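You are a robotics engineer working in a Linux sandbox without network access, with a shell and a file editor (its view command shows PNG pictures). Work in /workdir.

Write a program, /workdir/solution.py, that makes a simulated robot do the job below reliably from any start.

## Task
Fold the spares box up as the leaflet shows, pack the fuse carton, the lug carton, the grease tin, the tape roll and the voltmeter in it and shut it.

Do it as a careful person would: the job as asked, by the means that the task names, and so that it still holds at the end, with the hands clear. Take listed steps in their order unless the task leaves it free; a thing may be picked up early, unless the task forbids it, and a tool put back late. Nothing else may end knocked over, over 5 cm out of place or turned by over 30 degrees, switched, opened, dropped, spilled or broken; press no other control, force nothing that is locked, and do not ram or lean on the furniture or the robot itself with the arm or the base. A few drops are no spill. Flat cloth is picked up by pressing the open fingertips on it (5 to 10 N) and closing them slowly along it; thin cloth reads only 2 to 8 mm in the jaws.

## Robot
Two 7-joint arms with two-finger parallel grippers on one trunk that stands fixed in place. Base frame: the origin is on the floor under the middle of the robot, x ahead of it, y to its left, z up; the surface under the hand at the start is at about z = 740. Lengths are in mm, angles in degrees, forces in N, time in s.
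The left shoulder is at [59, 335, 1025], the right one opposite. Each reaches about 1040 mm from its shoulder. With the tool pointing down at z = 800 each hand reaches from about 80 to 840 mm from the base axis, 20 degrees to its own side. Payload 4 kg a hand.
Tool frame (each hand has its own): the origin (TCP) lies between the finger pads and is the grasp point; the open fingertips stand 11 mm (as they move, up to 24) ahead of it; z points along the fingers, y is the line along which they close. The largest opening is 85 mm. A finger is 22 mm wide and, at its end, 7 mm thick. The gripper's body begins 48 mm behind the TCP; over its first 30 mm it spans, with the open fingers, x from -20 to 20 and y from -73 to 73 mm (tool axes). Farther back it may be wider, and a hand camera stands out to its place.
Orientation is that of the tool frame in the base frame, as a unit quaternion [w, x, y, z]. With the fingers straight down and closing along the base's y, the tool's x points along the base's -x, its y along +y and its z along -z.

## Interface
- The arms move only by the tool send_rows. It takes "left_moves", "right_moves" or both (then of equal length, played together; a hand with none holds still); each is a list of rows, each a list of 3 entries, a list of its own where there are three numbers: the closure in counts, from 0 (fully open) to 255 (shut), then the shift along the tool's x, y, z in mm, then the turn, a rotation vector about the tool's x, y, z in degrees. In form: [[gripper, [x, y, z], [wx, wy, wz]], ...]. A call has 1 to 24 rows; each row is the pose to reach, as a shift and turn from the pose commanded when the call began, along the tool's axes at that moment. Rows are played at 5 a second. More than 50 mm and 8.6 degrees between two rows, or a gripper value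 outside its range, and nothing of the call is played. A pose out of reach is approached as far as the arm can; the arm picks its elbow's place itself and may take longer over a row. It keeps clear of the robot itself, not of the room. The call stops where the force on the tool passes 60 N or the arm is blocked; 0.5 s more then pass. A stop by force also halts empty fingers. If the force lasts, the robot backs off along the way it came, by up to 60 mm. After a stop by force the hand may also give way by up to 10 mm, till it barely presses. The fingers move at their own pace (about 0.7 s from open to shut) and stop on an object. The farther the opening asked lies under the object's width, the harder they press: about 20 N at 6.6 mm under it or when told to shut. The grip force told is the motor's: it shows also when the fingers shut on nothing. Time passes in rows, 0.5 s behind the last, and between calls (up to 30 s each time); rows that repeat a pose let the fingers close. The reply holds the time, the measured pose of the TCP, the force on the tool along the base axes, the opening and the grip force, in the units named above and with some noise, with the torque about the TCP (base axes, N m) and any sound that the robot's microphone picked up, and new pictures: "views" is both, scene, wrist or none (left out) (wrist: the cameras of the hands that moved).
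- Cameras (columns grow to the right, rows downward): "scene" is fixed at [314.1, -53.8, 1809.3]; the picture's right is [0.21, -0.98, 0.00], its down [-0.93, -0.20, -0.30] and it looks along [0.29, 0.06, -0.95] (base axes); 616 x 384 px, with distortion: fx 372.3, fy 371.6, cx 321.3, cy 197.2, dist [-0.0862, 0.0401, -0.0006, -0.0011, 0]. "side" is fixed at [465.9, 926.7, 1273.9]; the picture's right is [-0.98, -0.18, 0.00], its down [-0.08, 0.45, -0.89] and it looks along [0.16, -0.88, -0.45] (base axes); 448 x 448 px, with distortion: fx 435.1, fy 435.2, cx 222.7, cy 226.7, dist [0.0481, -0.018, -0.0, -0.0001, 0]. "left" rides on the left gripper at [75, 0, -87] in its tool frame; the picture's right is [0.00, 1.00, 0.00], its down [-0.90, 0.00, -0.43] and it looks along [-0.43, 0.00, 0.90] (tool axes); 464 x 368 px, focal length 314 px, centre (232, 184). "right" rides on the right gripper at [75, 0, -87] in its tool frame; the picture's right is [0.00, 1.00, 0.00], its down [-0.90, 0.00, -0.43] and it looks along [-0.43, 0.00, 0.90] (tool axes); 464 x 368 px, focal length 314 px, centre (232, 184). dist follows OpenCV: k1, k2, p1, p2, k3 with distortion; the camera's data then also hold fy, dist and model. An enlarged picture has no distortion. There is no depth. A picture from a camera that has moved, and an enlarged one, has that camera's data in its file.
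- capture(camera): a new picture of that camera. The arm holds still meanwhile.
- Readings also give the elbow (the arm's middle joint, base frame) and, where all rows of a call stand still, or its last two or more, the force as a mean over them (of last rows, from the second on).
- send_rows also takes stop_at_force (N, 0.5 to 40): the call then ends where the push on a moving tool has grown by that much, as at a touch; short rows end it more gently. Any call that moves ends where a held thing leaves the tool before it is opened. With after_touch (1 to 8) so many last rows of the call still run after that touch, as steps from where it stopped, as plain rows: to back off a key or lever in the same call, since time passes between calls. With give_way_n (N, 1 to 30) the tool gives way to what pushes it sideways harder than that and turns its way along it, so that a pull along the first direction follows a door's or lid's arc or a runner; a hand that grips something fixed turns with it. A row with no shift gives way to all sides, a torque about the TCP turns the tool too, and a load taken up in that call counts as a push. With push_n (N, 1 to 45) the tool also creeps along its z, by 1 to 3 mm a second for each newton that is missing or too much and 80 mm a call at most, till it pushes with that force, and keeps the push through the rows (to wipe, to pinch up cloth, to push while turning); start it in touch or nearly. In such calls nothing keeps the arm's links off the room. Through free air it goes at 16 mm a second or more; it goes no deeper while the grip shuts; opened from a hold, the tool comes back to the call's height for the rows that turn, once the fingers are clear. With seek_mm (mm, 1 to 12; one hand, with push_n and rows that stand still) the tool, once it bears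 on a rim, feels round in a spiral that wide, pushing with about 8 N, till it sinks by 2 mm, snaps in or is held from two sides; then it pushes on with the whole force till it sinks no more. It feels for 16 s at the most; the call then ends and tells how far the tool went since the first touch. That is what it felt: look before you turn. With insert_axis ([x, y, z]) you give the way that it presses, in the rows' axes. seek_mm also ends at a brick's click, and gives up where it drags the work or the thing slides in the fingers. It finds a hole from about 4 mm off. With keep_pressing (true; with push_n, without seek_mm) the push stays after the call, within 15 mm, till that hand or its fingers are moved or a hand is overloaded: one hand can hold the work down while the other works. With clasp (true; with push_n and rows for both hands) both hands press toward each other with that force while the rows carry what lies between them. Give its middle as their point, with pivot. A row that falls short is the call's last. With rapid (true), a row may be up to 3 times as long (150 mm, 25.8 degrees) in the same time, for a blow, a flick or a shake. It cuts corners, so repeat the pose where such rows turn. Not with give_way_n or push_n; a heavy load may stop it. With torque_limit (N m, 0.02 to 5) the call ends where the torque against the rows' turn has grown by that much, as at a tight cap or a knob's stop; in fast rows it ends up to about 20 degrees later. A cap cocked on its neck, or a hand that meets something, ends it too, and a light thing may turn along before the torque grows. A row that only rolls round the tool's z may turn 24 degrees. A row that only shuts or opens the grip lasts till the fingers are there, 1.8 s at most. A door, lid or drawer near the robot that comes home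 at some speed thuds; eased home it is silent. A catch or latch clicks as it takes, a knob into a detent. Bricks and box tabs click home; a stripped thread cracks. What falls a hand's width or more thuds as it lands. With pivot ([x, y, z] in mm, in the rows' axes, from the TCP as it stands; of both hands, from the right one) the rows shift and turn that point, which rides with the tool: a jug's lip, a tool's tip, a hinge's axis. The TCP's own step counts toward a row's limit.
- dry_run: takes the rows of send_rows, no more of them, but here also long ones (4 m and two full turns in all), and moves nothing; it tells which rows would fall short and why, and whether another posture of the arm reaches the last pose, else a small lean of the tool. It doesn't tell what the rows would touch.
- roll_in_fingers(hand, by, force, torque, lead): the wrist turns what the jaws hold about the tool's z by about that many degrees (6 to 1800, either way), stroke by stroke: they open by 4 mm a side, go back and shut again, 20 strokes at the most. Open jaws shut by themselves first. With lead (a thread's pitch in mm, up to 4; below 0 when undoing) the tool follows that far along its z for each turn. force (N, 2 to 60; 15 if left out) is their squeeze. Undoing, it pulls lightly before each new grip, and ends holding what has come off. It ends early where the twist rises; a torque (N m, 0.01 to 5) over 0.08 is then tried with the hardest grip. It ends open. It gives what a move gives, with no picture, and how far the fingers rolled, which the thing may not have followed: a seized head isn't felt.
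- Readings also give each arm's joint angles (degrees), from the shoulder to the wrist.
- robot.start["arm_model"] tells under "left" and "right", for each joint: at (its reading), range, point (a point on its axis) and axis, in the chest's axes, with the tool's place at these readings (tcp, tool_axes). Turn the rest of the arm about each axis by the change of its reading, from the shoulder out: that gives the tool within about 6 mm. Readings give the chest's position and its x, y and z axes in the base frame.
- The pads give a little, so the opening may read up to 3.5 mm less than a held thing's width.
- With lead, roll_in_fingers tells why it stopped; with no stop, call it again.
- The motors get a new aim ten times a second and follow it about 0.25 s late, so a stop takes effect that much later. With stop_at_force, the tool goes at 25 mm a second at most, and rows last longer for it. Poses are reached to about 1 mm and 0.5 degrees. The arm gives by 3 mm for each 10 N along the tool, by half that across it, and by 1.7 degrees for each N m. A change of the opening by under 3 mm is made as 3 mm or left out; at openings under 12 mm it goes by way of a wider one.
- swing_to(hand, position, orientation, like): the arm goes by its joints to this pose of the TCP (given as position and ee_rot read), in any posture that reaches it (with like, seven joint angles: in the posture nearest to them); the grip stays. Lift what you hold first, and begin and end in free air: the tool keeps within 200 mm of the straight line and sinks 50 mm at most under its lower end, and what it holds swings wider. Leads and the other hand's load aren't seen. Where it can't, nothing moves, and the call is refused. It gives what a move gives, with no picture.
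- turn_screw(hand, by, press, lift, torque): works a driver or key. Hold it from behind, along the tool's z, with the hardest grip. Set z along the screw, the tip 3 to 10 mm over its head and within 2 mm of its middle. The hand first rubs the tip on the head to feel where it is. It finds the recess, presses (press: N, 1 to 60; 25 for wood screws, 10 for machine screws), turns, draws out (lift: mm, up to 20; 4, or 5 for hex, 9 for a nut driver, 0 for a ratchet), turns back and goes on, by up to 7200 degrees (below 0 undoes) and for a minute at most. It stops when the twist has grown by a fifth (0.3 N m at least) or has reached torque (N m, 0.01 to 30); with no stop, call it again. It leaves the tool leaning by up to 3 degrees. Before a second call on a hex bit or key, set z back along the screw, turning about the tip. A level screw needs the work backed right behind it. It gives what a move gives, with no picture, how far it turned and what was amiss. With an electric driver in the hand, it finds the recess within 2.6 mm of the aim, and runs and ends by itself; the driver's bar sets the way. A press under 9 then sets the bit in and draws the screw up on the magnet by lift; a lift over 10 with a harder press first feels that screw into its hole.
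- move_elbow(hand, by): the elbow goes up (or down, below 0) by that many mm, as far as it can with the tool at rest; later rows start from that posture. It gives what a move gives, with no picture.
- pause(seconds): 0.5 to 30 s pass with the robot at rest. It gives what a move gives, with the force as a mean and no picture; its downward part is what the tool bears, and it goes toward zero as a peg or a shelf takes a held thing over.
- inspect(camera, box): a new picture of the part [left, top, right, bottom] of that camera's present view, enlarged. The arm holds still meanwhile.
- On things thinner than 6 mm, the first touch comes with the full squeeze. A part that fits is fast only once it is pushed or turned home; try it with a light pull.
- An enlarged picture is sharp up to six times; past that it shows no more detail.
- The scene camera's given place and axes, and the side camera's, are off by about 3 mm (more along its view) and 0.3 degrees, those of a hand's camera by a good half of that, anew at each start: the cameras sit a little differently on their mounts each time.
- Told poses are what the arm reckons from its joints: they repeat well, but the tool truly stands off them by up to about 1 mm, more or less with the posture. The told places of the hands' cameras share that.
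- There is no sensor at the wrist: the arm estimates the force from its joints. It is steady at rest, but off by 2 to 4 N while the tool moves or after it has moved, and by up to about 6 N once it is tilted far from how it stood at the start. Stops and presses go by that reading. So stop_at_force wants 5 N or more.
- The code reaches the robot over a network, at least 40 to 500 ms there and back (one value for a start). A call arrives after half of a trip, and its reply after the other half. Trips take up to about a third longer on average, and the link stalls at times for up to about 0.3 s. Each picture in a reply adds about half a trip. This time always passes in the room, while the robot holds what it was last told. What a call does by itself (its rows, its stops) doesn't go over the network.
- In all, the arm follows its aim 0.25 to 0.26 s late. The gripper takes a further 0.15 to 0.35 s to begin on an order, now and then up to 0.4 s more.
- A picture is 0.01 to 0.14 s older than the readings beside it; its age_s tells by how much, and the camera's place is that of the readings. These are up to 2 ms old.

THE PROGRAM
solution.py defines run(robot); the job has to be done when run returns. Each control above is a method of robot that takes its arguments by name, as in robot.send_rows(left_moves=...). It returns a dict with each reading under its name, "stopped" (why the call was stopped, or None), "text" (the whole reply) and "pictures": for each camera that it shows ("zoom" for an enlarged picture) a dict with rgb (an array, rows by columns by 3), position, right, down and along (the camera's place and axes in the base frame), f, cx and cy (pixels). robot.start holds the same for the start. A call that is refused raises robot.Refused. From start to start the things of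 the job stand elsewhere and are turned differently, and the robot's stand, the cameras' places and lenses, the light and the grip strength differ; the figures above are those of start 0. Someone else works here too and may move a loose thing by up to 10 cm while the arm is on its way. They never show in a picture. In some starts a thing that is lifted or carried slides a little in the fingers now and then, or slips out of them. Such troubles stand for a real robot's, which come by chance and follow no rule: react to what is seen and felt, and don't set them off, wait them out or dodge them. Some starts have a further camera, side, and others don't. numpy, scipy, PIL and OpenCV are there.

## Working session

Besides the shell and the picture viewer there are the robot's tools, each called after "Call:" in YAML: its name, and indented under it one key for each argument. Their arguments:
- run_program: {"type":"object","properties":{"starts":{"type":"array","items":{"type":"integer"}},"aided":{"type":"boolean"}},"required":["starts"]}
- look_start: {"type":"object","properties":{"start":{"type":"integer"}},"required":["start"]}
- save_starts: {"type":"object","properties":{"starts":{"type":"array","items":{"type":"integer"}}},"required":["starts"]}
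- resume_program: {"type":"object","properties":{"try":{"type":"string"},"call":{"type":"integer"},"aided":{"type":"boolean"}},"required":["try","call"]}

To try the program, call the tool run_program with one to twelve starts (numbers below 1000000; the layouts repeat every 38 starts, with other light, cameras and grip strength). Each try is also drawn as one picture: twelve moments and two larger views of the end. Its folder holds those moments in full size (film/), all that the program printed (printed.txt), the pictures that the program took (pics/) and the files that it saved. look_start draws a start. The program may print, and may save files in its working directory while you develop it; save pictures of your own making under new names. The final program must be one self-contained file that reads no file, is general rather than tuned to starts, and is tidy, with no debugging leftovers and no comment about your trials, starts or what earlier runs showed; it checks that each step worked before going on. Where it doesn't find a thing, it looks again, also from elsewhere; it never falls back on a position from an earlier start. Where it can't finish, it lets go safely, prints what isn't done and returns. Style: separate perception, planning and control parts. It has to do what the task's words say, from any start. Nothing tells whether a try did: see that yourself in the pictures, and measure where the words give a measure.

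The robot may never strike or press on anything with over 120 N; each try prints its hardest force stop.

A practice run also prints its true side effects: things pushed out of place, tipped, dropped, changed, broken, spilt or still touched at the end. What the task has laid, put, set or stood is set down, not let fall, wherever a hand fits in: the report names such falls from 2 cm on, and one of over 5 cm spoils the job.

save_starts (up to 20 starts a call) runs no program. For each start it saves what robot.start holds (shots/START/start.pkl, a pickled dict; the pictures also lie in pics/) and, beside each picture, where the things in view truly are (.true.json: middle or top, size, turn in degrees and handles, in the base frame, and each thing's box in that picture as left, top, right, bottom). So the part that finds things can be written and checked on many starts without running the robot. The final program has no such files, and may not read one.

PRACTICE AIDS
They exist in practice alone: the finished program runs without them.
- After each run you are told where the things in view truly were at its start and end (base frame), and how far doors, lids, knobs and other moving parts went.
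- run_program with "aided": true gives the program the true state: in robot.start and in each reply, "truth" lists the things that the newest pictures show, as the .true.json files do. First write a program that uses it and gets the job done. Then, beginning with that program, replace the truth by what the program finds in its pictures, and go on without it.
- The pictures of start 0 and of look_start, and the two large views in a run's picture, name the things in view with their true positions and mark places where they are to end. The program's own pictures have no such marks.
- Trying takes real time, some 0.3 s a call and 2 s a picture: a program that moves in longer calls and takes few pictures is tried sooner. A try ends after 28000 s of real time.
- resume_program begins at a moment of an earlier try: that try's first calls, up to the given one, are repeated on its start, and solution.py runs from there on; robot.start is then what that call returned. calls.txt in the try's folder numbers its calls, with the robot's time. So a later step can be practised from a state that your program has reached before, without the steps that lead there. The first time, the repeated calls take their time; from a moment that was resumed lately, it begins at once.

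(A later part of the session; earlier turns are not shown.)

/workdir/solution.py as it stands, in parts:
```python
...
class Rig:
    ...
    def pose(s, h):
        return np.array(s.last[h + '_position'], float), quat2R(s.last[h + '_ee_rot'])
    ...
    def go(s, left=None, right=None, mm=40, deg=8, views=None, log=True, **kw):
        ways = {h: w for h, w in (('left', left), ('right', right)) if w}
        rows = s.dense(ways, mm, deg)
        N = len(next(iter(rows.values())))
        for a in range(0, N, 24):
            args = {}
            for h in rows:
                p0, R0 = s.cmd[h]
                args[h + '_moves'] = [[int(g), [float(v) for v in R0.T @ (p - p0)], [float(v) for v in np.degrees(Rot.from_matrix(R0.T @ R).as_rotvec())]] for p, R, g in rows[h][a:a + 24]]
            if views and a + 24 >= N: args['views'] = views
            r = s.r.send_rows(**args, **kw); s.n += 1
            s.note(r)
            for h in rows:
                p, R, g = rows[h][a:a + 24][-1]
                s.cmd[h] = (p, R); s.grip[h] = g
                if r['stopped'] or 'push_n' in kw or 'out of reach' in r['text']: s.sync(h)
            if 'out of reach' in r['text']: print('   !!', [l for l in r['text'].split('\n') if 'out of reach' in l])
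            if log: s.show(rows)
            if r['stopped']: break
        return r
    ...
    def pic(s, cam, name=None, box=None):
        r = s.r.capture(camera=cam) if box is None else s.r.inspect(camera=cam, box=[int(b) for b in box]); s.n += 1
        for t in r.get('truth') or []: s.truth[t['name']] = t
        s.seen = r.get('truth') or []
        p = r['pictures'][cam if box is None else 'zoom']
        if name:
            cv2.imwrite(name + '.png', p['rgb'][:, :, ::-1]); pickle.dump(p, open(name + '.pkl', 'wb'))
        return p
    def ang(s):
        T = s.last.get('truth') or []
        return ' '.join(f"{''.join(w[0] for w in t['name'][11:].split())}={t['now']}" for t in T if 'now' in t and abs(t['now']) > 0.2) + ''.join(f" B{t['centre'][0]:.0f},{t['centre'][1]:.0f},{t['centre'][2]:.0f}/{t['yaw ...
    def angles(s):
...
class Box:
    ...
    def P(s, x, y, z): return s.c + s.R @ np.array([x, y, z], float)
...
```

View /workdir/runs/003_start0/leaf.png

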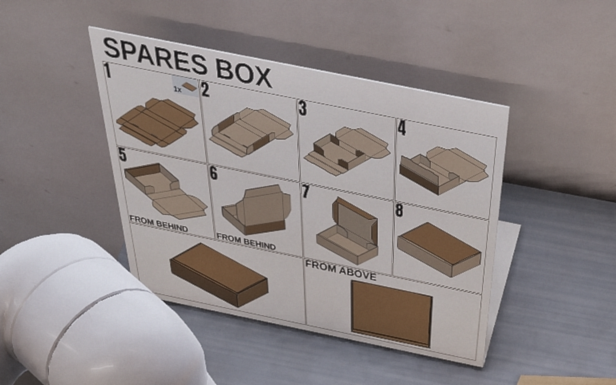

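View /workdir/tmp/blank.png

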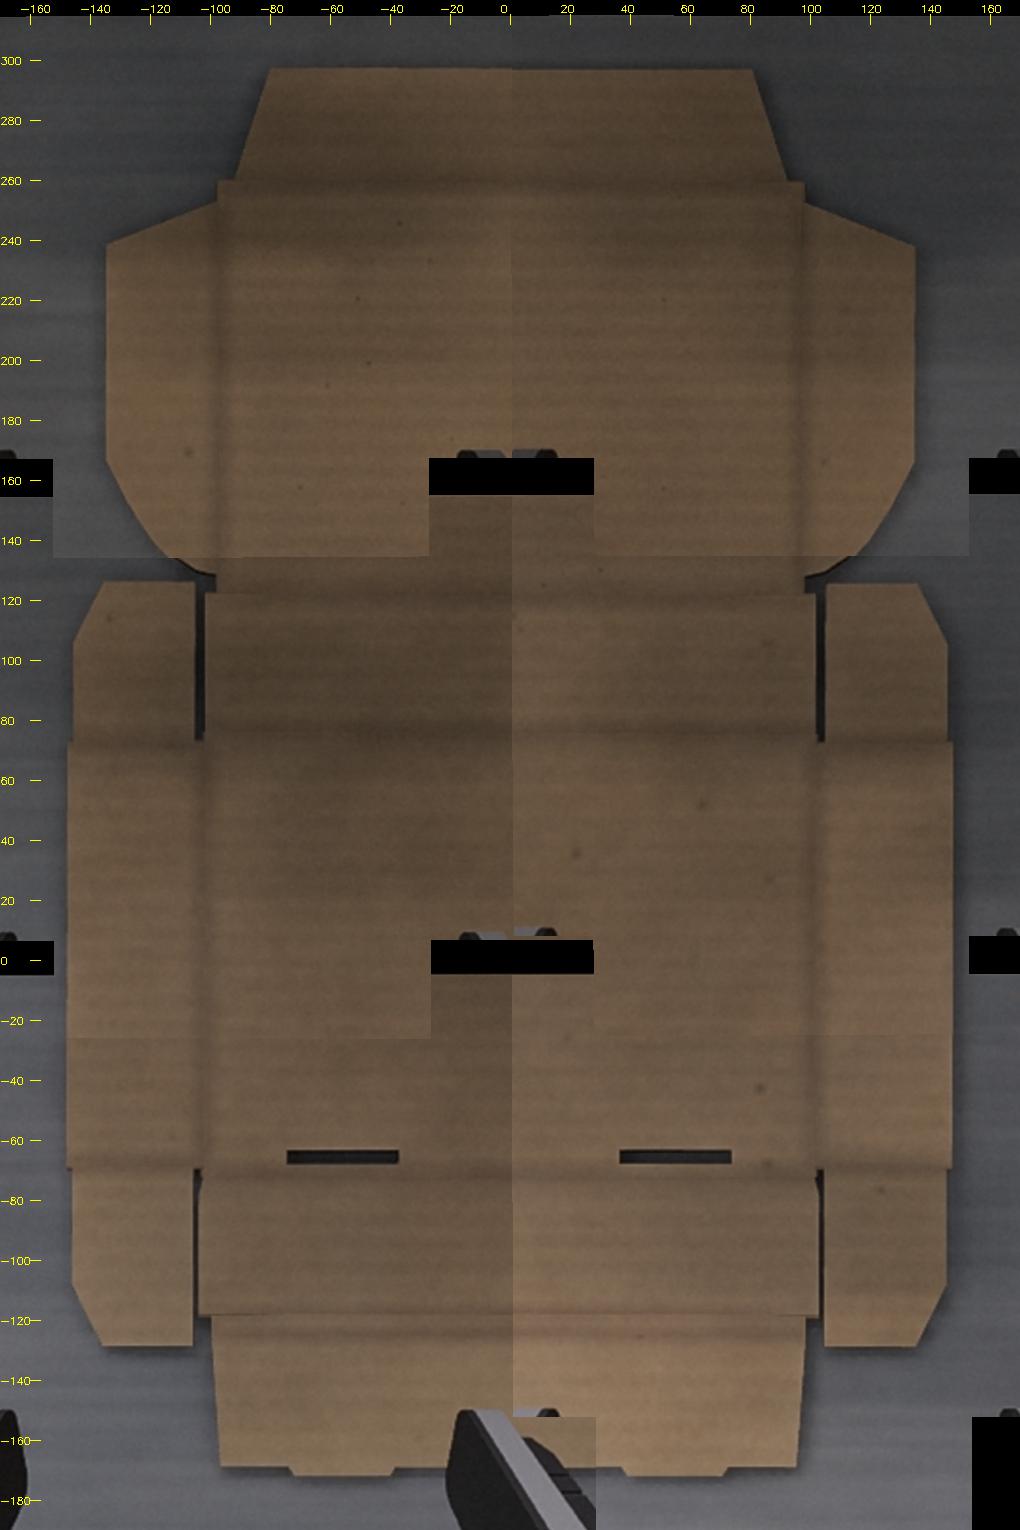

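```bash
cd /workdir; cat dev/e2.py dev/e4.py; cat runs/011_start4/solution.py | tail -32; tail -30 runs/011_start4/printed.txt | cut -c1-220; cat runs/011_start4/calls.txt | head -30 | cut -c1-160
```

```text
def run(robot):
    g = Rig(robot); B = truebox(g)
    Rc = frame([0.43,0,-0.9], [1,0,0])
    Rc = frame([0,0,-1],[1,0,0]) @ rot([0,1,0], 25.45)
    print(Rc @ np.array([-0.43,0,0.9]))
    def over(P, h):
        cam = np.array([P[0], P[1], 740 + h]); return cam - Rc @ np.array([75,0,-87])
    swing(g, 'right', [420,-380,1000], frame([0,0,-1],[1,0,0]))
    swing(g, 'left', [420,200,1000], frame([0,0,-1],[1,0,0]))
    for i,(x,y) in enumerate([(-90,-100),(90,-100),(90,60),(-90,60),(-90,220),(90,220)]):
        g.go(left=[(over(B.P(x,y,0) + [-20,0,0], 200), Rc, 0)])
        g.pic('left', f'top{i+1}')
    g.go(left=[(B.P(-40,0,100), frame(B.V(0.3,0,-1), B.V(-1,0,0)), 255)])
    g.go(right=[(B.P(165,0,100), frame(B.V(0,0,-1), B.V(1,0,0)), 255)])
    g.go(left=[(B.P(-20,0,40), None, 255)], right=[(B.P(165,0,40), None, 255)])
    g.go(left=[(B.P(-20,0,15), None, 255)], mm=3, stop_at_force=8)
    g.go(right=[(B.P(165,0,15), None, 255)], mm=3, stop_at_force=6)
    g.zoom('side', B.P(100,0,30), 120, 'a0')
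def run(robot):
    g = Rig(robot); B = Box([493.5,21.3],-90)
    p,R = g.cmd['left']
    g.go(left=[(p + [0,0,100], None, 255)], log=False)
    p,R = g.cmd['right']
    g.go(right=[(p + [0,0,100], None, 255)], log=False)
    P = np.array([470,-230,740.])
    R0 = frame([0,0,-1],[1,0,0])
    for ax,grip,t0 in ((1,255,[11,0,24]),(0,255,[0,7,24]),(0,0,[0,49,11])):
        for a in (0,5,10,20,30,45,55):
            if grip==0 and a==0: a=2
            R = R0 @ rot([0,1,0], -a) if ax==1 else R0 @ rot([1,0,0], a)
            n = R.T @ np.array([0,0,-1.])
            g.go(right=[(at(P+[0,0,15],R,t0), R, grip)], log=False)
            g.go(right=[(at(P+[0,0,-4],R,t0), R, grip)], mm=4, log=False)
            p,Rm = g.pose('right'); n = Rm.T @ np.array([0,0,-1.])
            print(ax,grip,a, f'n={n[0]:.3f},{n[1]:.3f},{n[2]:.3f} h={p[2]-740:.1f} box={n@t0:.1f} diff={p[2]-740-n@t0:.1f}', g.force('right')[2], g.last['right_opening'])
            g.go(right=[(at(P+[0,0,15],R,t0), R, grip)], log=False)
    g.go(right=[([470,-150,900], R0, 255)], log=False)
    Rl = frame([0,-1,-0.2],[0,0,1])
    for k,Rr in enumerate((R0, frame([0,0,-1],[0,-1,0]))):
      for gr in (255,150):
        g.go(right=[([470,-150,900], Rr, gr)], log=False)
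        if k==0 and gr==255:
            Rl = frame([0,-1,0],[0,0,1]) @ rot([0,1,0],0)
            g.go(left=[([470,-50,880], Rl, 0)])
        c = g.pic('left'); uv = project(c, np.array([[470,-150,885.]]))[0]
        g.pic('left', f'f{k}{gr}', [uv[0]-60,uv[1]-48,uv[0]+60,uv[1]+48])
    return r

ARM = {'arm_model': {'left': {'at': [21.89, 22.99, 38.47, 83.38, -14.4, 78.53, -162.87], 'range': [[-175.0, 175.0], [-126.0, 126.0], [-175.0, 175.0], [2.0, 145.0], [-175.0, 175.0], [-117.0, 117.0], [-175.0, 175.0]], 'point': [[60.0, 330.0, -128.4], [62.0, 335.0, 0.0], [140.6, 310.3, 193.7], [218.4, 273.7, 385.8], [415.1, 328.1, 343.1], [514.4, 358.6, 322.1], [514.6, 358.4, 154.7]], 'axis': [[0.0, 0.0, -1.0], [0.3728, 0.9279, 0.0], [0.3624, -0.1456, 0.9206], [-0.2396, 0.94, 0.243], [0.9365, 0.2898, -0.1976], [-0.2958, 0.9553, -0.0008], [0.0014, -0.0004, -1.0]], 'slides': [False, False, False, False, False, False, False], 'tcp': [514.8, 358.3, 12.6], 'tool_axes': [[-1.0, -0.0014, -0.0014], [-0.0014, 1.0, -0.0004], [0.0014, -0.0004, -1.0]]}, 'right': {'at': [4.5, 35.06, -34.47, 76.07, 19.68, 74.81, 140.78], 'range': [[-175.0, 175.0], [-126.0, 126.0], [-175.0, 175.0], [2.0, 145.0], [-175.0, 175.0], [-117.0, 117.0], [-175.0, 175.0]], 'point': [[60.0, -330.0, -128.4], [60.4, -335.4, 0.0], [181.4, -332.2, 172.2], [298.5, -317.7, 346.5], [451.0, -185.6, 293.9], [530.1, -120.8, 266.1], [529.9, -120.7, 98.6]], 'axis': [[0.0, 0.0, 1.0], [-0.0785, 0.9969, 0.0], [-0.5726, -0.0451, -0.8186], [-0.5266, 0.7855, 0.3251], [-0.7477, -0.6099, 0.2625], [-0.6321, 0.7749, 0.0001], [0.0004, 0.0002, 1.0]], 'slides': [False, False, False, False, False, False, False], 'tcp': [529.8, -120.8, -43.4], 'tool_axes': [[-1.0, 0.0003, 0.0004], [0.0003, 1.0, -0.0002], [-0.0004, -0.0002, -1.0]]}}, 'chest position':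 [0.0, -0.2, 1024.8]}
def run(robot):
    g = Rig(robot); B = Box([493.5,21.3],-90)
    p,R = g.cmd['left']
    g.go(left=[(p + [0,0,30], None, 255)], log=False)
    R = frame(B.V(0.4,0,-1), B.V(-1,0,0)); t=[11,0,23.6]
    g.go(left=[(at(B.P(-128,0,20),R,t), R, 255)], log=False)
    g.go(left=[(at(B.P(-128,0,-6),R,t), R, 255)], mm=5)
    R = frame(B.V(0,0,-1), B.V(1,0,0)); t=[-11,0,23.6]; grip=255; d=7; z0=0
    g.go(right=[(at(B.P(160,30,30),R,t), R, grip)], log=False)
    g.go(right=[(at(B.P(152,30,z0+1),R,t), R, grip),(at(B.P(150,30,z0),R,t), R, grip)], mm=10, log=False)
    g.go(right=[(at(B.P(147.3-d,30,z0),R,t), R, grip)], mm=4, log=False)
    L=248.8-d; a=0
    def to(a1):
        nonlocal a
        bs = np.linspace(a,a1,1+int(np.ceil(abs(a1-a)/(0.5 if a<2 else 1.5))))[1:]; a=a1
        g.go(right=[(at(B.P(-101.5+L*np.cos(np.radians(b)),30,z0+L*np.sin(np.radians(b))),R,t), R, grip) for b in list(bs)+[a1,a1]], log=False)
        p,Rm = g.pose('right'); q = B.R.T @ (p + Rm @ t - B.c) - [-101.5,0,1.5]
        th = a; c,s = np.cos(np.radians(th)), np.sin(np.radians(th))
        F = B.R.T @ g.force('right')
        print(f'  cmd {a:.1f} r={q[0]*c+q[2]*s:.1f} n={-q[0]*s+q[2]*c:.1f} Fr={F[0]*c+F[2]*s:.1f} Fn={-F[0]*s+F[2]*c:.1f}', g.ang())
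    for a1 in (2,5,10,15,20,25,30,40,50): to(a1)
    g.zoom('side', B.P(0,0,80), 250, 'a')
    for a1 in (40,30,20,10,5,0): to(a1)
    p = g.cmd['right'][0]
    g.go(right=[(p + B.V(d+12,0,0), R, grip),(p + B.V(d+20,0,60), R, grip)], mm=10)
    p = g.cmd['left'][0]
    g.go(left=[(p + B.V(-5,0,60), None, grip)], mm=5)
    g.pic('scene','b'); g.angles()
    g.note(robot.pause(seconds=10)); print(g.ang())
#3 t=46.5 l p=[493.7 147.9 768.8] err=[0.2 0.  8.8] 0.5 F=[-1.6  4.3 17.5] op=0.0   B494,21,741/-90/0 
  cmd 2.0 r=247.8 n=-3.0 Fr=9.2 Fn=-0.6 ls=1.5 bw=0.5 B494,21,744/-90/2
  cmd 5.0 r=247.8 n=-3.2 Fr=7.1 Fn=-1.2 ls=4.4 rs=0.5 bw=1.3 B494,22,749/-90/5
  cmd 10.0 r=247.6 n=-3.4 Fr=7.6 Fn=-3.0 ls=9.2 rs=1.5 fw=0.5 bw=2.6 B493,23,758/-90/9
  cmd 15.0 r=247.3 n=-3.8 Fr=8.7 Fn=-2.7 ls=13.6 rs=3.2 fw=0.5 bw=3.7 B494,25,766/-90/14
  cmd 20.0 r=247.2 n=-3.7 Fr=8.9 Fn=-1.3 ls=18.3 rs=3.9 fw=0.5 bw=4.9 B494,27,774/-90/19
  cmd 25.0 r=247.4 n=-3.9 Fr=9.1 Fn=-3.2 ls=23.0 rs=4.5 fw=0.6 bw=6.2 B494,30,782/-90/23
  cmd 30.0 r=247.5 n=-3.6 Fr=7.6 Fn=-2.7 ls=27.9 rs=5.0 bw=7.6 fw=0.6 B494,34,790/-90/28
  cmd 40.0 r=247.3 n=-4.1 Fr=10.3 Fn=-1.2 ls=37.2 rs=8.0 bw=10.7 fw=0.8 B494,43,804/-90/38
  cmd 50.0 r=246.8 n=-3.5 Fr=10.8 Fn=-2.9 ls=46.5 rs=11.3 lfe=0.8 bw=14.4 fw=0.8 B494,55,816/-90/47
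  cmd 40.0 r=247.2 n=-2.4 Fr=9.9 Fn=-0.2 ls=38.1 rs=6.8 lbe=0.7 lfe=0.8 bw=10.2 fw=1.7 B494,44,805/-90/38
  cmd 30.0 r=247.5 n=-2.4 Fr=8.2 Fn=1.2 ls=28.7 rs=4.3 lbe=0.7 lfe=0.8 fw=1.9 bw=7.0 B494,34,790/-90/29
  cmd 20.0 r=247.2 n=-2.7 Fr=7.7 Fn=1.9 ls=19.0 rs=2.8 lbe=0.7 lfe=0.8 fw=1.9 bw=4.2 B495,27,775/-90/19
  cmd 10.0 r=247.3 n=-2.4 Fr=8.7 Fn=1.7 ls=9.4 rs=1.3 lbe=0.7 lfe=0.8 fw=1.9 bw=1.7 B495,23,758/-90/9
  cmd 5.0 r=247.4 n=-1.9 Fr=7.0 Fn=1.5 ls=4.6 rs=0.9 lbe=0.7 lfe=0.8 fw=1.3 bw=0.5 B495,22,750/-90/5
  cmd 0.0 r=247.4 n=-1.4 Fr=6.7 Fn=2.8 lbe=0.7 lfe=0.8 fw=1.1 B495,22,742/-90/0
#24 t=86.7 r p=[ 522.6 -157.4  823.6] err=[-0.9 -0.4  0. ] 0.2 F=[-1.2  0.5 -0.7] op=0.0  lbe=0.7 lfe=0.8 fw=1.1 B495,22,742/-90/0 
#25 t=90.0 l p=[493.8 152.6 820.8] err=[ 0.3 -0.3  0.8] 0.1 F=[ 0.9 -0.7 -0.7] op=0.0  ls=8.4 lbe=0.7 lfe=0.8 fw=1.0 B494,22,742/-90/0 
   ANG {'ls': 8.4, 'rs': -0.1, 'lbe': 0.7, 'lfe': 0.8, 'fw': 1.0} [([494.0, 22.0, 742.0], -90.0, 0)]
ls=8.4 lbe=0.7 lfe=0.8 fw=1.0 B494,22,742/-90/0
1 7.8 s swing_to
2 15.6 s swing_to
3 18.5 s send_rows
4 18.7 s capture
5 20.8 s send_rows
6 21.0 s capture
7 22.7 s send_rows
8 23.0 s capture
9 24.9 s send_rows
10 25.1 s capture
11 26.8 s send_rows
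12 27.1 s capture
13 28.9 s send_rows
14 29.2 s capture
15 32.7 s send_rows
16 35.8 s send_rows
17 37.0 s send_rows
18 39.2 s send_rows
19 41.7 s send_rows
20 42.0 s inspect
21 43.1 s send_rows
22 44.6 s send_rows
23 46.5 s send_rows
24 47.7 s send_rows
25 49.5 s send_rows
26 50.8 s send_rows
27 52.8 s send_rows
28 54.3 s send_rows
29 56.3 s send_rows
30 58.2 s send_rows
```

```bash
cd /workdir; head -c 5000 runs/013_start4/printed.txt; ls runs/013_start4 runs/013_start4/film
```

```text
45 0 45.3 None -> 19.2 [-1.2  3.8 -5.5] [-1.2  3.8 -5.5]
45 0 45.8 None -> 20.6 [-1.9  1.7 -7.7] [-1.9  1.7 -7.7]
45 10 45.9 45.7 -> 24.3 [-3.9 -1.  -5.9] [-3.4  0.4 -5.4]
60 0 57.3 None -> 27.0 [-2.6  1.8 -5.4] [-2.6  1.8 -5.4]
90 0 86.2 None -> 42.2 [-4.5  0.4 -3.9] [-4.5  0.4 -3.9]
90 0 86.9 None -> 44.4 [-5.7  1.2 -3. ] [-5.7  1.2 -3. ]
90 0 86.6 None -> 45.9 [-2.7  0.6 -2.6] [-2.7  0.6 -2.6]
90 5 87.7 87.7 -> 50.2 [-6.8  0.3 -0.8] [-6.4  0.6 -1.2]
90 20 87.7 87.8 -> 50.8 [-5.2 -0.2 -1.1] [-5.1  0.4 -1.8]
90 30 87.5 87.6 -> 50.8 [-4.4 -2.3 -0.7] [-4.2 -1.7 -0.7]
135 0 129.5 None -> 39.8 [-4.1  2.3 -0.5] [-4.1  2.3 -0.5] ls=39.8 fw=0.3 lbe=0.4 B497,22,741/-90/0
135 0 129.6 None -> 39.1 [-4.2  0.8  3.2] [-4.2  0.8  3.2] ls=39.1 fw=0.3 lbe=0.4 B497,22,741/-90/0
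135 5 128.7 129.3 -> 39.4 [-4.1  1.9  2.8] [-4.2  1.4  3. ] ls=39.4 lbe=0.4 B497,22,741/-90/0
135 20 128.4 128.6 -> 39.3 [-2.7  3.2  3.6] [-2.6  3.   3.5] ls=39.3 lbe=0.4 B497,22,741/-90/0
135 30 129.4 129.7 -> 40.0 [-2.3  2.6  2.2] [-2.5  2.6  2.1] ls=40.0 lbe=0.4 B497,22,741/-90/0
ls=38.6 lbe=0.4 B497,20,741/-91/0
ls=38.3 lbe=0.3 B498,19,741/-90/0
ls=38.0 lbe=0.3 B498,19,741/-90/0
runs/013_start4:
calls.txt
film
film.png
printed.txt
solution.py

runs/013_start4/film:
00_90s.png
01_109s.png
02_116s.png
03_142s.png
04_150s.png
05_189s.png
06_225s.png
07_254s.png
08_281s.png
09_353s.png
10_384s.png
11_414s.png
```

```bash
cd /workdir; ls runs/0{08,09,10,11,12,14}_start4; cat runs/010_start4/printed.txt | head -30
```

```text
runs/008_start4:
calls.txt
film
film.png
pics
printed.txt
solution.py

runs/009_start4:
calls.txt
f0150.pkl
f0150.png
f0255.pkl
f0255.png
f1150.pkl
f1150.png
f1255.pkl
f1255.png
film
film.png
pics
printed.txt
solution.py

runs/010_start4:
calls.txt
film
film.png
pics
printed.txt
solution.py

runs/011_start4:
a.pkl
a.png
b.pkl
b.png
calls.txt
film
film.png
pics
printed.txt
solution.py

runs/012_start4:
a.pkl
a.png
calls.txt
film
film.png
pics
printed.txt
solution.py

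runs/014_start4:
a.pkl
a.png
all.png
b.pkl
b.png
c.pkl
c.png
calls.txt
film
film.png
pics
printed.txt
solution.py
x-face
  cmd 3.0 true 0.2 r=44.8 n=-1.5 Fr=8.5 Fn=1.2
  cmd 6.0 true 2.6 r=44.8 n=-1.1 Fr=7.7 Fn=0.4
  cmd 9.0 true 4.6 r=44.7 n=-1.3 Fr=8.2 Fn=-1.8
  cmd 12.0 true 7.0 r=44.7 n=-1.5 Fr=7.7 Fn=-2.4
  cmd 15.0 true 9.6 r=44.7 n=-1.2 Fr=8.4 Fn=-4.2
  cmd 18.0 true 0.0 r=37.4 n=10.4 Fr=-0.3 Fn=2.0
#11 t=57.6 r p=[ 492.3 -147.4  775.2] err=[-1.2 -0.3 -0.4] 0.2 F=[-0.2  0.2  0.6] op=0.0   B494,22,741/-90/0 
#12 t=58.7 r p=[ 492.7 -175.3  785.9] err=[-0.8 -0.2  0.3] 0.2 F=[-0.7  0.5  1.6] op=0.0   B494,21,741/-90/0 
x-face out 4
  cmd 3.0 true 0.0 r=44.9 n=-0.2 Fr=9.5 Fn=-0.3
  cmd 6.0 true 1.7 r=44.4 n=-0.0 Fr=9.5 Fn=-1.4
  cmd 9.0 true 4.5 r=44.6 n=-0.1 Fr=8.1 Fn=-2.1
  cmd 12.0 true 6.9 r=44.5 n=0.2 Fr=9.1 Fn=-2.7
  cmd 15.0 true 8.3 r=44.3 n=0.3 Fr=8.2 Fn=-4.0
  cmd 18.0 true 9.4 r=44.4 n=1.1 Fr=8.0 Fn=-4.1
  cmd 21.0 true 0.0 r=36.3 n=13.0 Fr=0.9 Fn=-0.2
#23 t=73.8 r p=[ 492.7 -148.6  776.6] err=[-0.8 -0.6 -0.6] 0.5 F=[-1.6  0.5  0.8] op=0.0   B494,22,741/-90/0 
#24 t=75.0 r p=[ 492.4 -175.7  786.9] err=[-1.1  0.3 -0.3] 0.5 F=[-0.6  0.  -0.8] op=0.0   B494,22,741/-90/0 
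x-face 10
  cmd 3.0 true 0.0 r=43.3 n=-1.4 Fr=11.3 Fn=1.0
  cmd 6.0 true 1.5 r=43.3 n=-1.2 Fr=11.3 Fn=-0.5
  cmd 9.0 true 3.4 r=43.1 n=-1.2 Fr=10.8 Fn=-2.4
  cmd 12.0 true 6.5 r=42.7 n=-1.1 Fr=13.3 Fn=-2.5
  cmd 15.0 true 7.6 r=42.7 n=-1.0 Fr=11.1 Fn=-3.3
  cmd 18.0 true 9.8 r=42.4 n=-1.0 Fr=11.5 Fn=-3.8
  cmd 21.0 true 11.6 r=42.3 n=-1.0 Fr=12.5 Fn=-3.6
  cmd 24.0 true 13.1 r=42.2 n=0.1 Fr=11.6 Fn=-4.5
  cmd 27.0 true 0.0 r=31.8 n=13.6 Fr=0.1 Fn=-0.7
#37 t=93.4 r p=[ 492.3 -144.9  779.5] err=[-1.2  0.3  0.1] 0.4 F=[-0.2  1.2  0.2] op=0.0   B495,24,741/-90/0 
```

View /workdir/runs/011_start4/a.png

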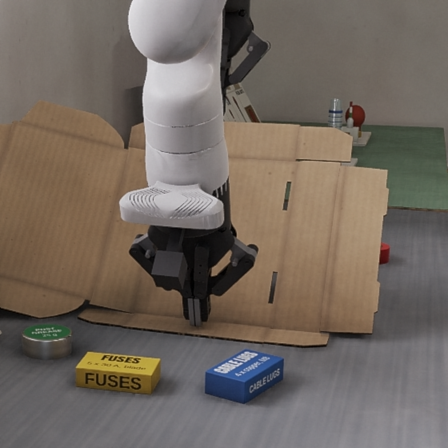

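```bash
mkdir -p /workdir/d2 && cd /workdir/d2 && cat > geom.py <<'EOF'
import numpy as np
import cv2
from scipy.spatial.transform import Rotation

LEFT, RIGHT = -1, 1
NAME = {LEFT: 'left', RIGHT: 'right'}
TABLE = 740.0
UP = np.array([0.0, 0.0, 1.0])
OPEN, SHUT = 0, 255


def vec(*v):
    return np.array(v, float)


def unit(v):
    v = np.asarray(v, float)
    return v / np.linalg.norm(v)


def sin(deg):
    return np.sin(np.radians(deg))


def cos(deg):
    return np.cos(np.radians(deg))


def turn(axis, deg):
    return Rotation.from_rotvec(unit(axis) * np.radians(deg)).as_matrix()


def rotvec(R):
    return np.degrees(Rotation.from_matrix(R).as_rotvec())


def frame(z, x):
    z = unit(z)
    x = unit(np.asarray(x, float) - z * np.dot(x, z))
    return np.column_stack([x, np.cross(z, x), z])


def span(a, b, step):
    return np.linspace(a, b, 1 + max(1, int(np.ceil(abs(b - a) / step))))


class Pose:
    def __init__(self, p, R, grip=None):
        self.p, self.R, self.grip = np.asarray(p, float), R, grip

    def __mul__(self, other):
        return Pose(self.p + self.R @ other.p, self.R @ other.R, other.grip)

    def inverse(self):
        return Pose(-self.R.T @ self.p, self.R.T)

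    def at(self, point):
        return self.p + np.asarray(point, float) @ self.R.T

    def shifted(self, *d):
        return Pose(self.p + np.ravel(d), self.R, self.grip)

    def gripping(self, grip):
        return Pose(self.p, self.R, grip)


def placed(point, R, tool_point, grip=SHUT):
    return Pose(np.asarray(point, float) - R @ np.asarray(tool_point, float), R, grip)


def box_frame(x, y, yaw):
    return Pose([x, y, TABLE], turn(UP, yaw))

EOF
cat > ctrl.py <<'EOF'

class Arms:
    def __init__(self, robot):
        self.robot = robot
        self.reply = robot.start
        self.aim = {}
        for s in NAME:
            opening = self.opening(s)
            self.aim[s] = self.measured(s).gripping(OPEN if opening > 80 else SHUT if opening < 12 else int((85 - opening) * 2.7))

    def measured(self, s):
        w, x, y, z = self.reply[NAME[s] + '_ee_rot']
        return Pose(self.reply[NAME[s] + '_position'], Rotation.from_quat([x, y, z, w]).as_matrix())

    def force(self, s):
        return np.array(self.reply[NAME[s] + '_contact_force'], float)

    def opening(self, s):
        return self.reply[NAME[s] + '_opening']

    def joints(self, s):
        return np.array(self.reply[NAME[s] + '_joint angles'], float)

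    def rows(self, s, way, mm, deg):
        rows, a = [], self.aim[s]
        for b in way:
            grip = a.grip if b.grip is None else b.grip
            w = rotvec(a.R.T @ b.R)
            shift = np.linalg.norm(b.p - a.p)
            rolls = shift < 0.01 and np.hypot(w[0], w[1]) < 0.01
            n = max(1, int(np.ceil(max(shift / mm, np.linalg.norm(w) / (23 if rolls else deg)) - 1e-6)))
            for k in np.arange(1, n + 1) / n:
                rows.append(Pose(a.p + (b.p - a.p) * k, a.R @ Rotation.from_rotvec(np.radians(w) * k).as_matrix(), grip))
            a = rows[-1]
        return rows

    def move(self, ways, mm=45, deg=8.4, **options):
        rows = {s: self.rows(s, way, mm, deg) for s, way in ways.items()}
        count = max(len(r) for r in rows.values())
        rows = {s: r + [r[-1]] * (count - len(r)) for s, r in rows.items()}
        for first in range(0, count, 24):
            part = {s: r[first:first + 24] for s, r in rows.items()}
            moves = {}
            for s, poses in part.items():
                back = self.aim[s].inverse()
                steps = [back * pose for pose in poses]
                moves[NAME[s] + '_moves'] = [[int(q.grip), q.p.tolist(), rotvec(q.R).tolist()] for q in steps]
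            self.reply = self.robot.send_rows(**moves, **options)
            short = bool(self.reply['stopped']) or 'out of reach' in self.reply['text']
            for s, poses in part.items():
                self.aim[s] = self.measured(s).gripping(poses[-1].grip) if short else poses[-1]
            LOG(self, ways)
            if short:
                return False
        return True

    def wait(self, seconds):
        self.reply = self.robot.pause(seconds=seconds)
        LOG(self, {})

EOF
cat > dbg.py <<'EOF'

import pickle
np.set_printoptions(precision=1, suppress=True, linewidth=200)
D = dict(n=0, box=None, truth={}, quiet=False)
def note(r):
    for t in r.get('truth') or []: D['truth'][t['name']] = t
def ang(r):
    T = r.get('truth') or []
    return ' '.join(f"{''.join(w[0] for w in t['name'][11:].split())}={t['now']:.0f}" for t in T if 'now' in t and abs(t['now']) > 1.4) + ''.join(f" B{t['centre'][0]:.0f},{t['centre'][1]:.0f},{t['centre'][2]:.0f}/{t['yaw']:.0f}/{t['tilt']}" for t in T if t['name'] == 'spares box')
def LOG(arms, ways):
    r = arms.reply; D['n'] += 1; note(r)
    if D['quiet'] and not r['stopped'] and 'out of reach' not in r['text']: return
    B = D['box'] or Pose([0,0,0], np.eye(3))
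    out = f"#{D['n']} {r['time_s']:.0f}s"
    for s in ways:
        m = B.inverse() * arms.measured(s); F = B.R.T @ arms.force(s)
        out += f" {NAME[s][0].upper()}({','.join(f'{v:.0f}' for v in m.at([0,0,23.6]))}) F({','.join(f'{v:.0f}' for v in F)})" + (f" op{arms.opening(s):.0f}" if 1 < arms.opening(s) < 84 else '')
    extra = [l[:150] for l in r['text'].split('\n') if 'out of reach' in l or 'sound' in l or 'heard' in l]
    print(out, ang(r), (r['stopped'] or '')[:100], *extra)
def truebox():
    T = D['truth']; t = T['spares box']; yaw = t['yaw']
    D['box'] = box_frame(t['centre'][0], t['centre'][1], yaw)
    return D['box']
def project(c, P):
    d = P - c['position']; z = d @ c['along']; x = d @ c['right'] / z; y = d @ c['down'] / z
    if 'dist' in c:
        k1, k2, p1, p2, k3 = c['dist']; r2 = x * x + y * y; k = 1 + k1 * r2 + k2 * r2 ** 2 + k3 * r2 ** 3
        x, y = x * k + 2 * p1 * x * y + p2 * (r2 + 2 * x * x), y * k + p1 * (r2 + 2 * y * y) + 2 * p2 * x * y
    return np.stack([c['cx'] + c['f'] * x, c['cy'] + c.get('fy', c['f']) * y], -1)
SHOTS = []
def snap(arms, cam, P=None, rad=200, name=None):
    r = arms.robot
    if P is None or cam not in D:
        x = r.capture(camera=cam); D['n'] += 1; note(x); p = D[cam] = x['pictures'][cam]
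    if P is not None:
        c = D[cam]; P = D['box'].at(P)
        uv = project(c, P[None])[0]; k = rad * c['f'] / ((P - c['position']) @ c['along']); H, W = c['rgb'].shape[:2]
        x = r.inspect(camera=cam, box=[int(b) for b in (max(0, uv[0] - k), max(0, uv[1] - k * H / W), min(W, uv[0] + k), min(H, uv[1] + k * H / W))]); D['n'] += 1
        p = x['pictures']['zoom']; note(x)
    if name: pickle.dump((p, x.get('truth')), open(name + '.pkl', 'wb'))
    im = p['rgb'][:, :, ::-1]; im = cv2.resize(im, (int(im.shape[1] * 400 / im.shape[0]), 400)); im = (255 * (im / 255) ** 0.75).astype('u1')
    cv2.putText(im, f"#{D['n']}", (5, 20), 0, 0.6, (0, 255, 255), 2)
    SHOTS.append(im)
    rows, cur = [], []
    for i in SHOTS:
        if sum(a.shape[1] for a in cur) + i.shape[1] > 1700: rows.append(cur); cur = []
        cur.append(i)
    rows = [np.hstack(r) for r in rows + [cur]]; W = max(r.shape[1] for r in rows)
    cv2.imwrite('all.png', np.vstack([np.pad(r, ((0, 0), (0, W - r.shape[1]), (0, 0))) for r in rows]))
    return p
def begin(robot, n=0):
    D['n'] = n; note(robot.start); arms = Arms(robot)
    if n: snap(arms, 'scene'); SHOTS.clear()
    return arms, truebox()

EOF
cat > fold.py <<'EOF'

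TIP = np.array([[x, y, z] for x in (-11, 11) for y, z in ((-13, 18), (-4.3, 23.6), (4.3, 23.6), (13, 18))])


def stick(s, lean):
    return frame([-s * sin(lean), 0, -cos(lean)], [-s, 0, 0])


def touching(point, normal, R):
    depth = -(TIP @ R.T) @ normal
    weight = np.exp((depth - depth.max()) / 1.5)
    contact = weight @ TIP / weight.sum()
    slack = depth.max() + (R @ contact) @ normal
    return placed(np.asarray(point, float) + slack * normal, R, contact)


class Crease:
    """A hinge through `point`; the panel lies along `flat` at 0 degrees and along `raised` at 90."""
    def __init__(self, point, flat, raised):
        self.point, self.flat, self.raised = vec(*point), vec(*flat), vec(*raised)

    def along(self, a):
        return cos(a) * self.flat + sin(a) * self.raised

    def outward(self, a):
        return sin(a) * self.flat - cos(a) * self.raised

    def push(self, a, radius, R, gap=0.0):
        n = self.outward(a)
        return touching(self.point + radius * self.along(a) + (1.5 + gap) * n, n, R)


class Work:
    def __init__(self, arms, box):
        self.arms, self.box = arms, box

    def go(self, ways, **options):
        return self.arms.move({s: [self.box * p for p in way] for s, way in ways.items()}, **options)

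    def aim(self, s):
        return self.box.inverse() * self.arms.aim[s]

    def over(self, s, pose, height=90):
        here = self.aim(s)
        rise = max(0, height - here.at([0, 0, 23.6])[2]); drop = max(0, height - pose.at([0, 0, 23.6])[2])
        return ([here.shifted(0, 0, rise)] if rise > 1 else []) + [pose.shifted(0, 0, drop)]

    def press(self, s, x, y, lean=40, depth=13):
        p = touching([x, y, 3], UP, stick(s, lean))
        return [p.shifted(0, 0, 12), p.shifted(0, 0, 2), p.shifted(0, 0, -depth / 2), p.shifted(0, 0, -depth)]

EOF
cat > e1.py <<'EOF'
def run(robot):
    arms, B = begin(robot); W = Work(arms, B)
    print(arms.joints(LEFT), arms.joints(RIGHT))
    ways = {}
    for s in NAME:
        a = arms.aim[s]; j7 = arms.joints(s)[6]
        # roll so that the camera faces inward
        want = -s * 90.0
        total = want if j7 > 0 else want + s * 360
        ways[s] = [Pose(a.p, a.R @ turn(UP, total * k), SHUT) for k in (0.33, 0.66, 1)]
    arms.move(ways)
    print(arms.joints(LEFT), arms.joints(RIGHT))
    hold = W.press(LEFT, -128, 0, 35)
    R = stick(RIGHT, 0); t = [11, 0, 23.6]
    W.go({LEFT: W.over(LEFT, hold[0]) + hold, RIGHT: W.over(RIGHT, placed([158, 30, 0], R, t)) + [placed([158, 30, 8], R, t)]})
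    print(arms.joints(LEFT), arms.joints(RIGHT))
    L = 248.8 - 7
    arc = lambda a, L=L: placed([-101.5 + L * cos(a), 30, L * sin(a)], R, t)
    W.go({RIGHT: [placed([152, 30, 0], R, t), arc(0), arc(0)]}, mm=4)
    W.go({RIGHT: [arc(a) for a in [.5, 1, 1.5, 2, 3, 4] + list(span(5.5, 42, 2.2))]})
    arms.wait(2.5)
    W.go({RIGHT: [arc(a) for a in span(40, 22, 3)] + [arc(22, L + 25)]})
    R = stick(RIGHT, 45)
    under = placed([142, 0, 1], R, [-11, 0, 23.6])
    W.go({RIGHT: [under.shifted(50, 0, 70), under.shifted(30, 0, 10), under]})
    snap(arms, 'scene', [0, 0, 40], 300)
    here = W.aim(LEFT)
    hold = W.press(LEFT, 20, 0, 45)
    W.go({LEFT: [here.shifted(0, 0, 13), here.shifted(0, 0, 20), here.shifted(0, 0, 30)]}, mm=4)
    snap(arms, 'scene', [0, 0, 40], 300)
    W.go({LEFT: W.over(LEFT, hold[0], 70) + [hold[0].shifted(0, 0, 25)]})
    W.go({LEFT: hold}, mm=8)
    side = Crease([101.5, 0, 1.5], [1, 0, 0], UP)
    W.go({RIGHT: [side.push(a, 33, R) for a in span(30, 150, 8)]})
    arms.wait(4)
    snap(arms, 'scene', [0, 0, 40], 300)
    W.go({RIGHT: [side.push(a, 33, R) for a in span(140, 80, 12)] + [side.push(80, 33, R, 25)]})
EOF
cat > mk.sh <<'EOF'
#!/bin/bash
cd /workdir/d2; cat "$@" > ../solution.py; python -c "import ast;ast.parse(open('../solution.py').read())"
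EOF
chmod +x mk.sh; ./mk.sh geom.py ctrl.py dbg.py fold.py e1.py
python - <<'EOF'
import pickle
for i in range(38):
    d=pickle.load(open(f'/workdir/shots/{i}/start.pkl','rb'))
    print(i,[round(v) for v in d['left_position']],d['left_joint angles'][6],[round(v) for v in d['right_position']],d['right_joint angles'][6],end=' | ' if i%2==0 else '\n')
EOF
```

```text
0 [500, 212, 1037] 150.3 [477, -261, 1071] 141.5 | 1 [509, 192, 1051] 143.1 [514, -174, 1034] 143.2
2 [532, 364, 986] -146.1 [455, -66, 1073] 141.0 | 3 [481, 254, 1031] 146.9 [508, -194, 1016] 142.1
4 [515, 358, 1038] -162.9 [530, -121, 981] 140.8 | 5 [466, 279, 1047] 146.4 [520, -159, 1006] 143.8
6 [484, 247, 1004] 140.4 [445, -117, 1065] 140.2 | 7 [534, 101, 991] 140.9 [523, -374, 979] -139.8
8 [492, 230, 985] 150.3 [429, -165, 1070] 143.4 | 9 [484, 247, 1071] 153.5 [530, -121, 1030] 140.8
10 [438, 140, 1046] 139.0 [502, -207, 994] 143.3 | 11 [532, 116, 993] 141.8 [510, -312, 999] 152.7
12 [540, 319, 994] 148.9 [511, -186, 1012] 142.1 | 13 [522, 394, 1013] -148.6 [376, -13, 1063] 134.6
14 [513, 180, 1040] 145.6 [490, -237, 992] 142.3 | 15 [477, 260, 1025] 151.9 [529, -124, 998] 141.1
16 [478, 260, 999] 159.7 [443, -123, 1058] 139.6 | 17 [528, 127, 1029] 139.3 [455, -298, 1057] 139.2
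18 [514, 394, 1037] -143.8 [434, -152, 1058] 141.3 | 19 [514, 174, 979] 142.5 [501, -210, 1016] 142.9
20 [562, 356, 983] -158.0 [526, -133, 994] 140.1 | 21 [562, 386, 1016] -149.6 [375, -22, 1058] 134.8
22 [457, 52, 986] 137.0 [464, -283, 1057] 139.3 | 23 [551, 298, 980] 154.6 [507, -198, 1033] 143.8
24 [507, 363, 1031] 160.1 [534, -104, 995] 141.3 | 25 [488, 238, 1032] 159.8 [507, -195, 1023] 141.5
26 [510, 365, 1048] -162.8 [450, -94, 1051] 141.1 | 27 [532, 333, 991] -159.8 [457, -52, 986] 135.8
28 [521, 349, 1003] 142.4 [535, -91, 1024] 142.1 | 29 [441, 130, 1068] 138.0 [556, -289, 980] 145.8
30 [511, 185, 1036] 148.0 [510, -187, 1004] 140.4 | 31 [488, 238, 1041] 154.6 [519, -160, 1014] 143.1
32 [562, 276, 978] 152.8 [485, -246, 1028] 135.4 | 33 [536, 88, 995] 141.0 [484, -341, 1014] -151.3
34 [494, 346, 1050] -154.2 [537, -83, 1014] 139.8 | 35 [441, 132, 1081] 144.0 [485, -245, 1027] 148.2
36 [514, 359, 993] -148.5 [375, -30, 1044] 134.7 | 37 [490, 235, 1063] 141.3 [527, -133, 1012] 141.5
```

```bash
cd /workdir/d2 && sed -i 's/want = -s \* 90.0/want = s * 90.0/; s/else want + s \* 360/else want - s * 360/' e1.py && ./mk.sh geom.py ctrl.py dbg.py fold.py e1.py
```

```text
(no output)
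```

Call:
run_program:
  starts: [4]
  aided: true

```text
start 4: the program ran to its end; ended at 44 s after 17 calls; force stops 0; side effects: spares is still touched; picture: runs/015_start4/film.png
truly, at the start (base frame, mm): spares box middle [493.0, 21.0, 741.0], turned -90.0 degrees; fuse carton middle [525.0, 308.0, 749.0], turned -176.0 degrees; spares box inside top [495.0, 21.0, 743.0], turned -90.0 degrees; lug carton middle [421.0, 280.0, 750.0], turned -108.0 degrees; grease tin middle [612.0, 256.0, 749.0], turned -145.0 degrees; tape roll middle [348.0, -203.0, 749.0], turned 59.0 degrees; voltmeter middle [588.0, -239.0, 750.0], turned 173.0 degrees; spares box right side middle [493.0, -103.0, 741.0], turned to 0.0 degrees (shut 90.0, open 0.0); spares box right back ear middle [589.0, -103.0, 741.0], turned to 0.0 degrees (shut 90.0, open 0.0); spares box right front ear middle [394.0, -102.0, 741.0], turned to -0.0 degrees (shut 90.0, open 0.0); spares box back wall middle [590.0, 21.0, 741.0], turned to -0.0 degrees (shut 90.0, open 0.0); spares box right lid wing middle [684.0, -93.0, 741.0], turned to 0.0 degrees (shut 90.0, open 0.0); spares box front wall middle [397.0, 22.0, 741.0], turned to -0.0 degrees (shut 90.0, open 0.0); spares box lid middle [682.0, 21.0, 741.0], turned to 0.0 degrees (shut 90.0, open 0.0); spares box wall top middle [371.0, 22.0, 741.0], turned to -0.0 degrees (shut 90.0, open 0.0); spares box inner wall middle [345.0, 22.0, 741.0], turned to 0.0 degrees (shut 90.0, open 0.0)
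truly, at the end (base frame, mm): spares box middle [495.0, 21.0, 741.0], turned -90.0 degrees; fuse carton middle [525.0, 308.0, 749.0], turned -176.0 degrees; spares box inside top [496.0, 21.0, 743.0], turned -90.0 degrees; lug carton middle [421.0, 280.0, 750.0], turned -108.0 degrees; grease tin middle [612.0, 256.0, 749.0], turned -145.0 degrees; tape roll middle [348.0, -203.0, 749.0], turned 59.0 degrees; voltmeter middle [588.0, -239.0, 750.0], turned 173.0 degrees; spares box right side middle [495.0, -103.0, 741.0], turned to 0.1 degrees (shut 90.0, open 0.0); spares box front wall middle [398.0, 21.0, 742.0], turned to 0.9 degrees (shut 90.0, open 0.0); spares box back wall middle [591.0, 21.0, 741.0], turned to 0.1 degrees (shut 90.0, open 0.0); spares box right front ear middle [396.0, -103.0, 742.0], turned to 0.1 degrees (shut 90.0, open 0.0); spares box right back ear middle [591.0, -103.0, 742.0], turned to 0.2 degrees (shut 90.0, open 0.0); spares box wall top middle [372.0, 21.0, 742.0], turned to -0.0 degrees (shut 90.0, open 0.0); spares box left side middle [495.0, 145.0, 745.0], turned to 7.9 degrees (shut 90.0, open 0.0); spares box inner wall middle [347.0, 21.0, 743.0], turned to -0.0 degrees (shut 90.0, open 0.0); spares box left front ear middle [395.0, 145.0, 745.0], turned to 0.3 degrees (shut 90.0, open 0.0)
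truly, parts that move: spares box right side turns from 90 (shut) to 0 (open) degrees: 0 at the start, -0.1 to 8.8 on the way, 0.1 at the end; spares box right back ear turns from 90 (shut) to 0 (open) degrees: 0 at the start, 0 to 0.2 on the way, 0.2 at the end; spares box right front ear turns from 90 (shut) to 0 (open) degrees: -0 at the start, -0 to 0.1 on the way, 0.1 at the end; spares box back wall turns from 90 (shut) to 0 (open) degrees: -0 at the start, -0 to 11.5 on the way, 0.1 at the end; spares box right lid wing turns from 90 (shut) to 0 (open) degrees: 0 at the start, 0 to 0 on the way, -0 at the end; spares box front wall turns from 90 (shut) to 0 (open) degrees: -0 at the start, -0 to 2.6 on the way, 0.9 at the end; spares box lid turns from 90 (shut) to 0 (open) degrees: 0 at the start, 0 to 0 on the way, 0 at the end; spares box wall top turns from 90 (shut) to 0 (open) degrees: -0 at the start, -0 to -0 on the way, -0 at the end
[  21.9   23.    38.5   83.4  -14.4   78.5 -162.9] [  4.5  35.1 -34.5  76.1  19.7  74.8 140.8]
#1 5s L(-338,22,274) F(-2,3,-3) R(142,37,218) F(1,-1,0)  B493,21,741/-90/0 
[-44.8  46.  -86.5  80.9  46.1  93.6  53.6] [ 45.3  33.6  37.3  77.7 -20.3  75.4  82.5]
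#2 8s L(-118,-0,9) F(-5,-3,24) R(169,30,9) F(0,-1,1)  B494,21,741/-90/0 
[-40.3  77.5 -72.6 108.2  60.2  39.1  39.2] [ 39.4  47.4  29.4  96.1 -30.8  44.9  94.4]
#3 10s R(157,30,0) F(8,-2,3)  B494,21,741/-90/0 
#4 16s R(95,30,165) F(9,-5,5) ls=40 rs=9 fw=3 bw=12 B494,45,807/-90/40 
#5 19s ls=40 rs=9 fw=3 bw=12 B494,45,807/-90/40 
#6 21s R(157,30,100) F(2,-0,0) ls=4 B494,21,748/-90/4 
#7 24s R(134,-0,11) F(3,-1,5)  B494,21,742/-90/0 
#10 27s L(-118,0,26) F(-1,2,-0) ls=8 B494,21,741/-90/0 
#12 30s L(28,-0,48) F(-0,-0,-1) ls=8 B495,21,741/-90/0 
#13 32s L(29,-0,10) F(-6,-4,23) ls=8 B495,21,741/-90/0 
#14 36s R(66,-0,27) F(1,-1,0) ls=8 B495,21,741/-90/0 
#15 41s ls=8 B495,21,741/-90/0 
#17 44s R(141,-0,22) F(0,-2,1) ls=8 B495,21,741/-90/0
```

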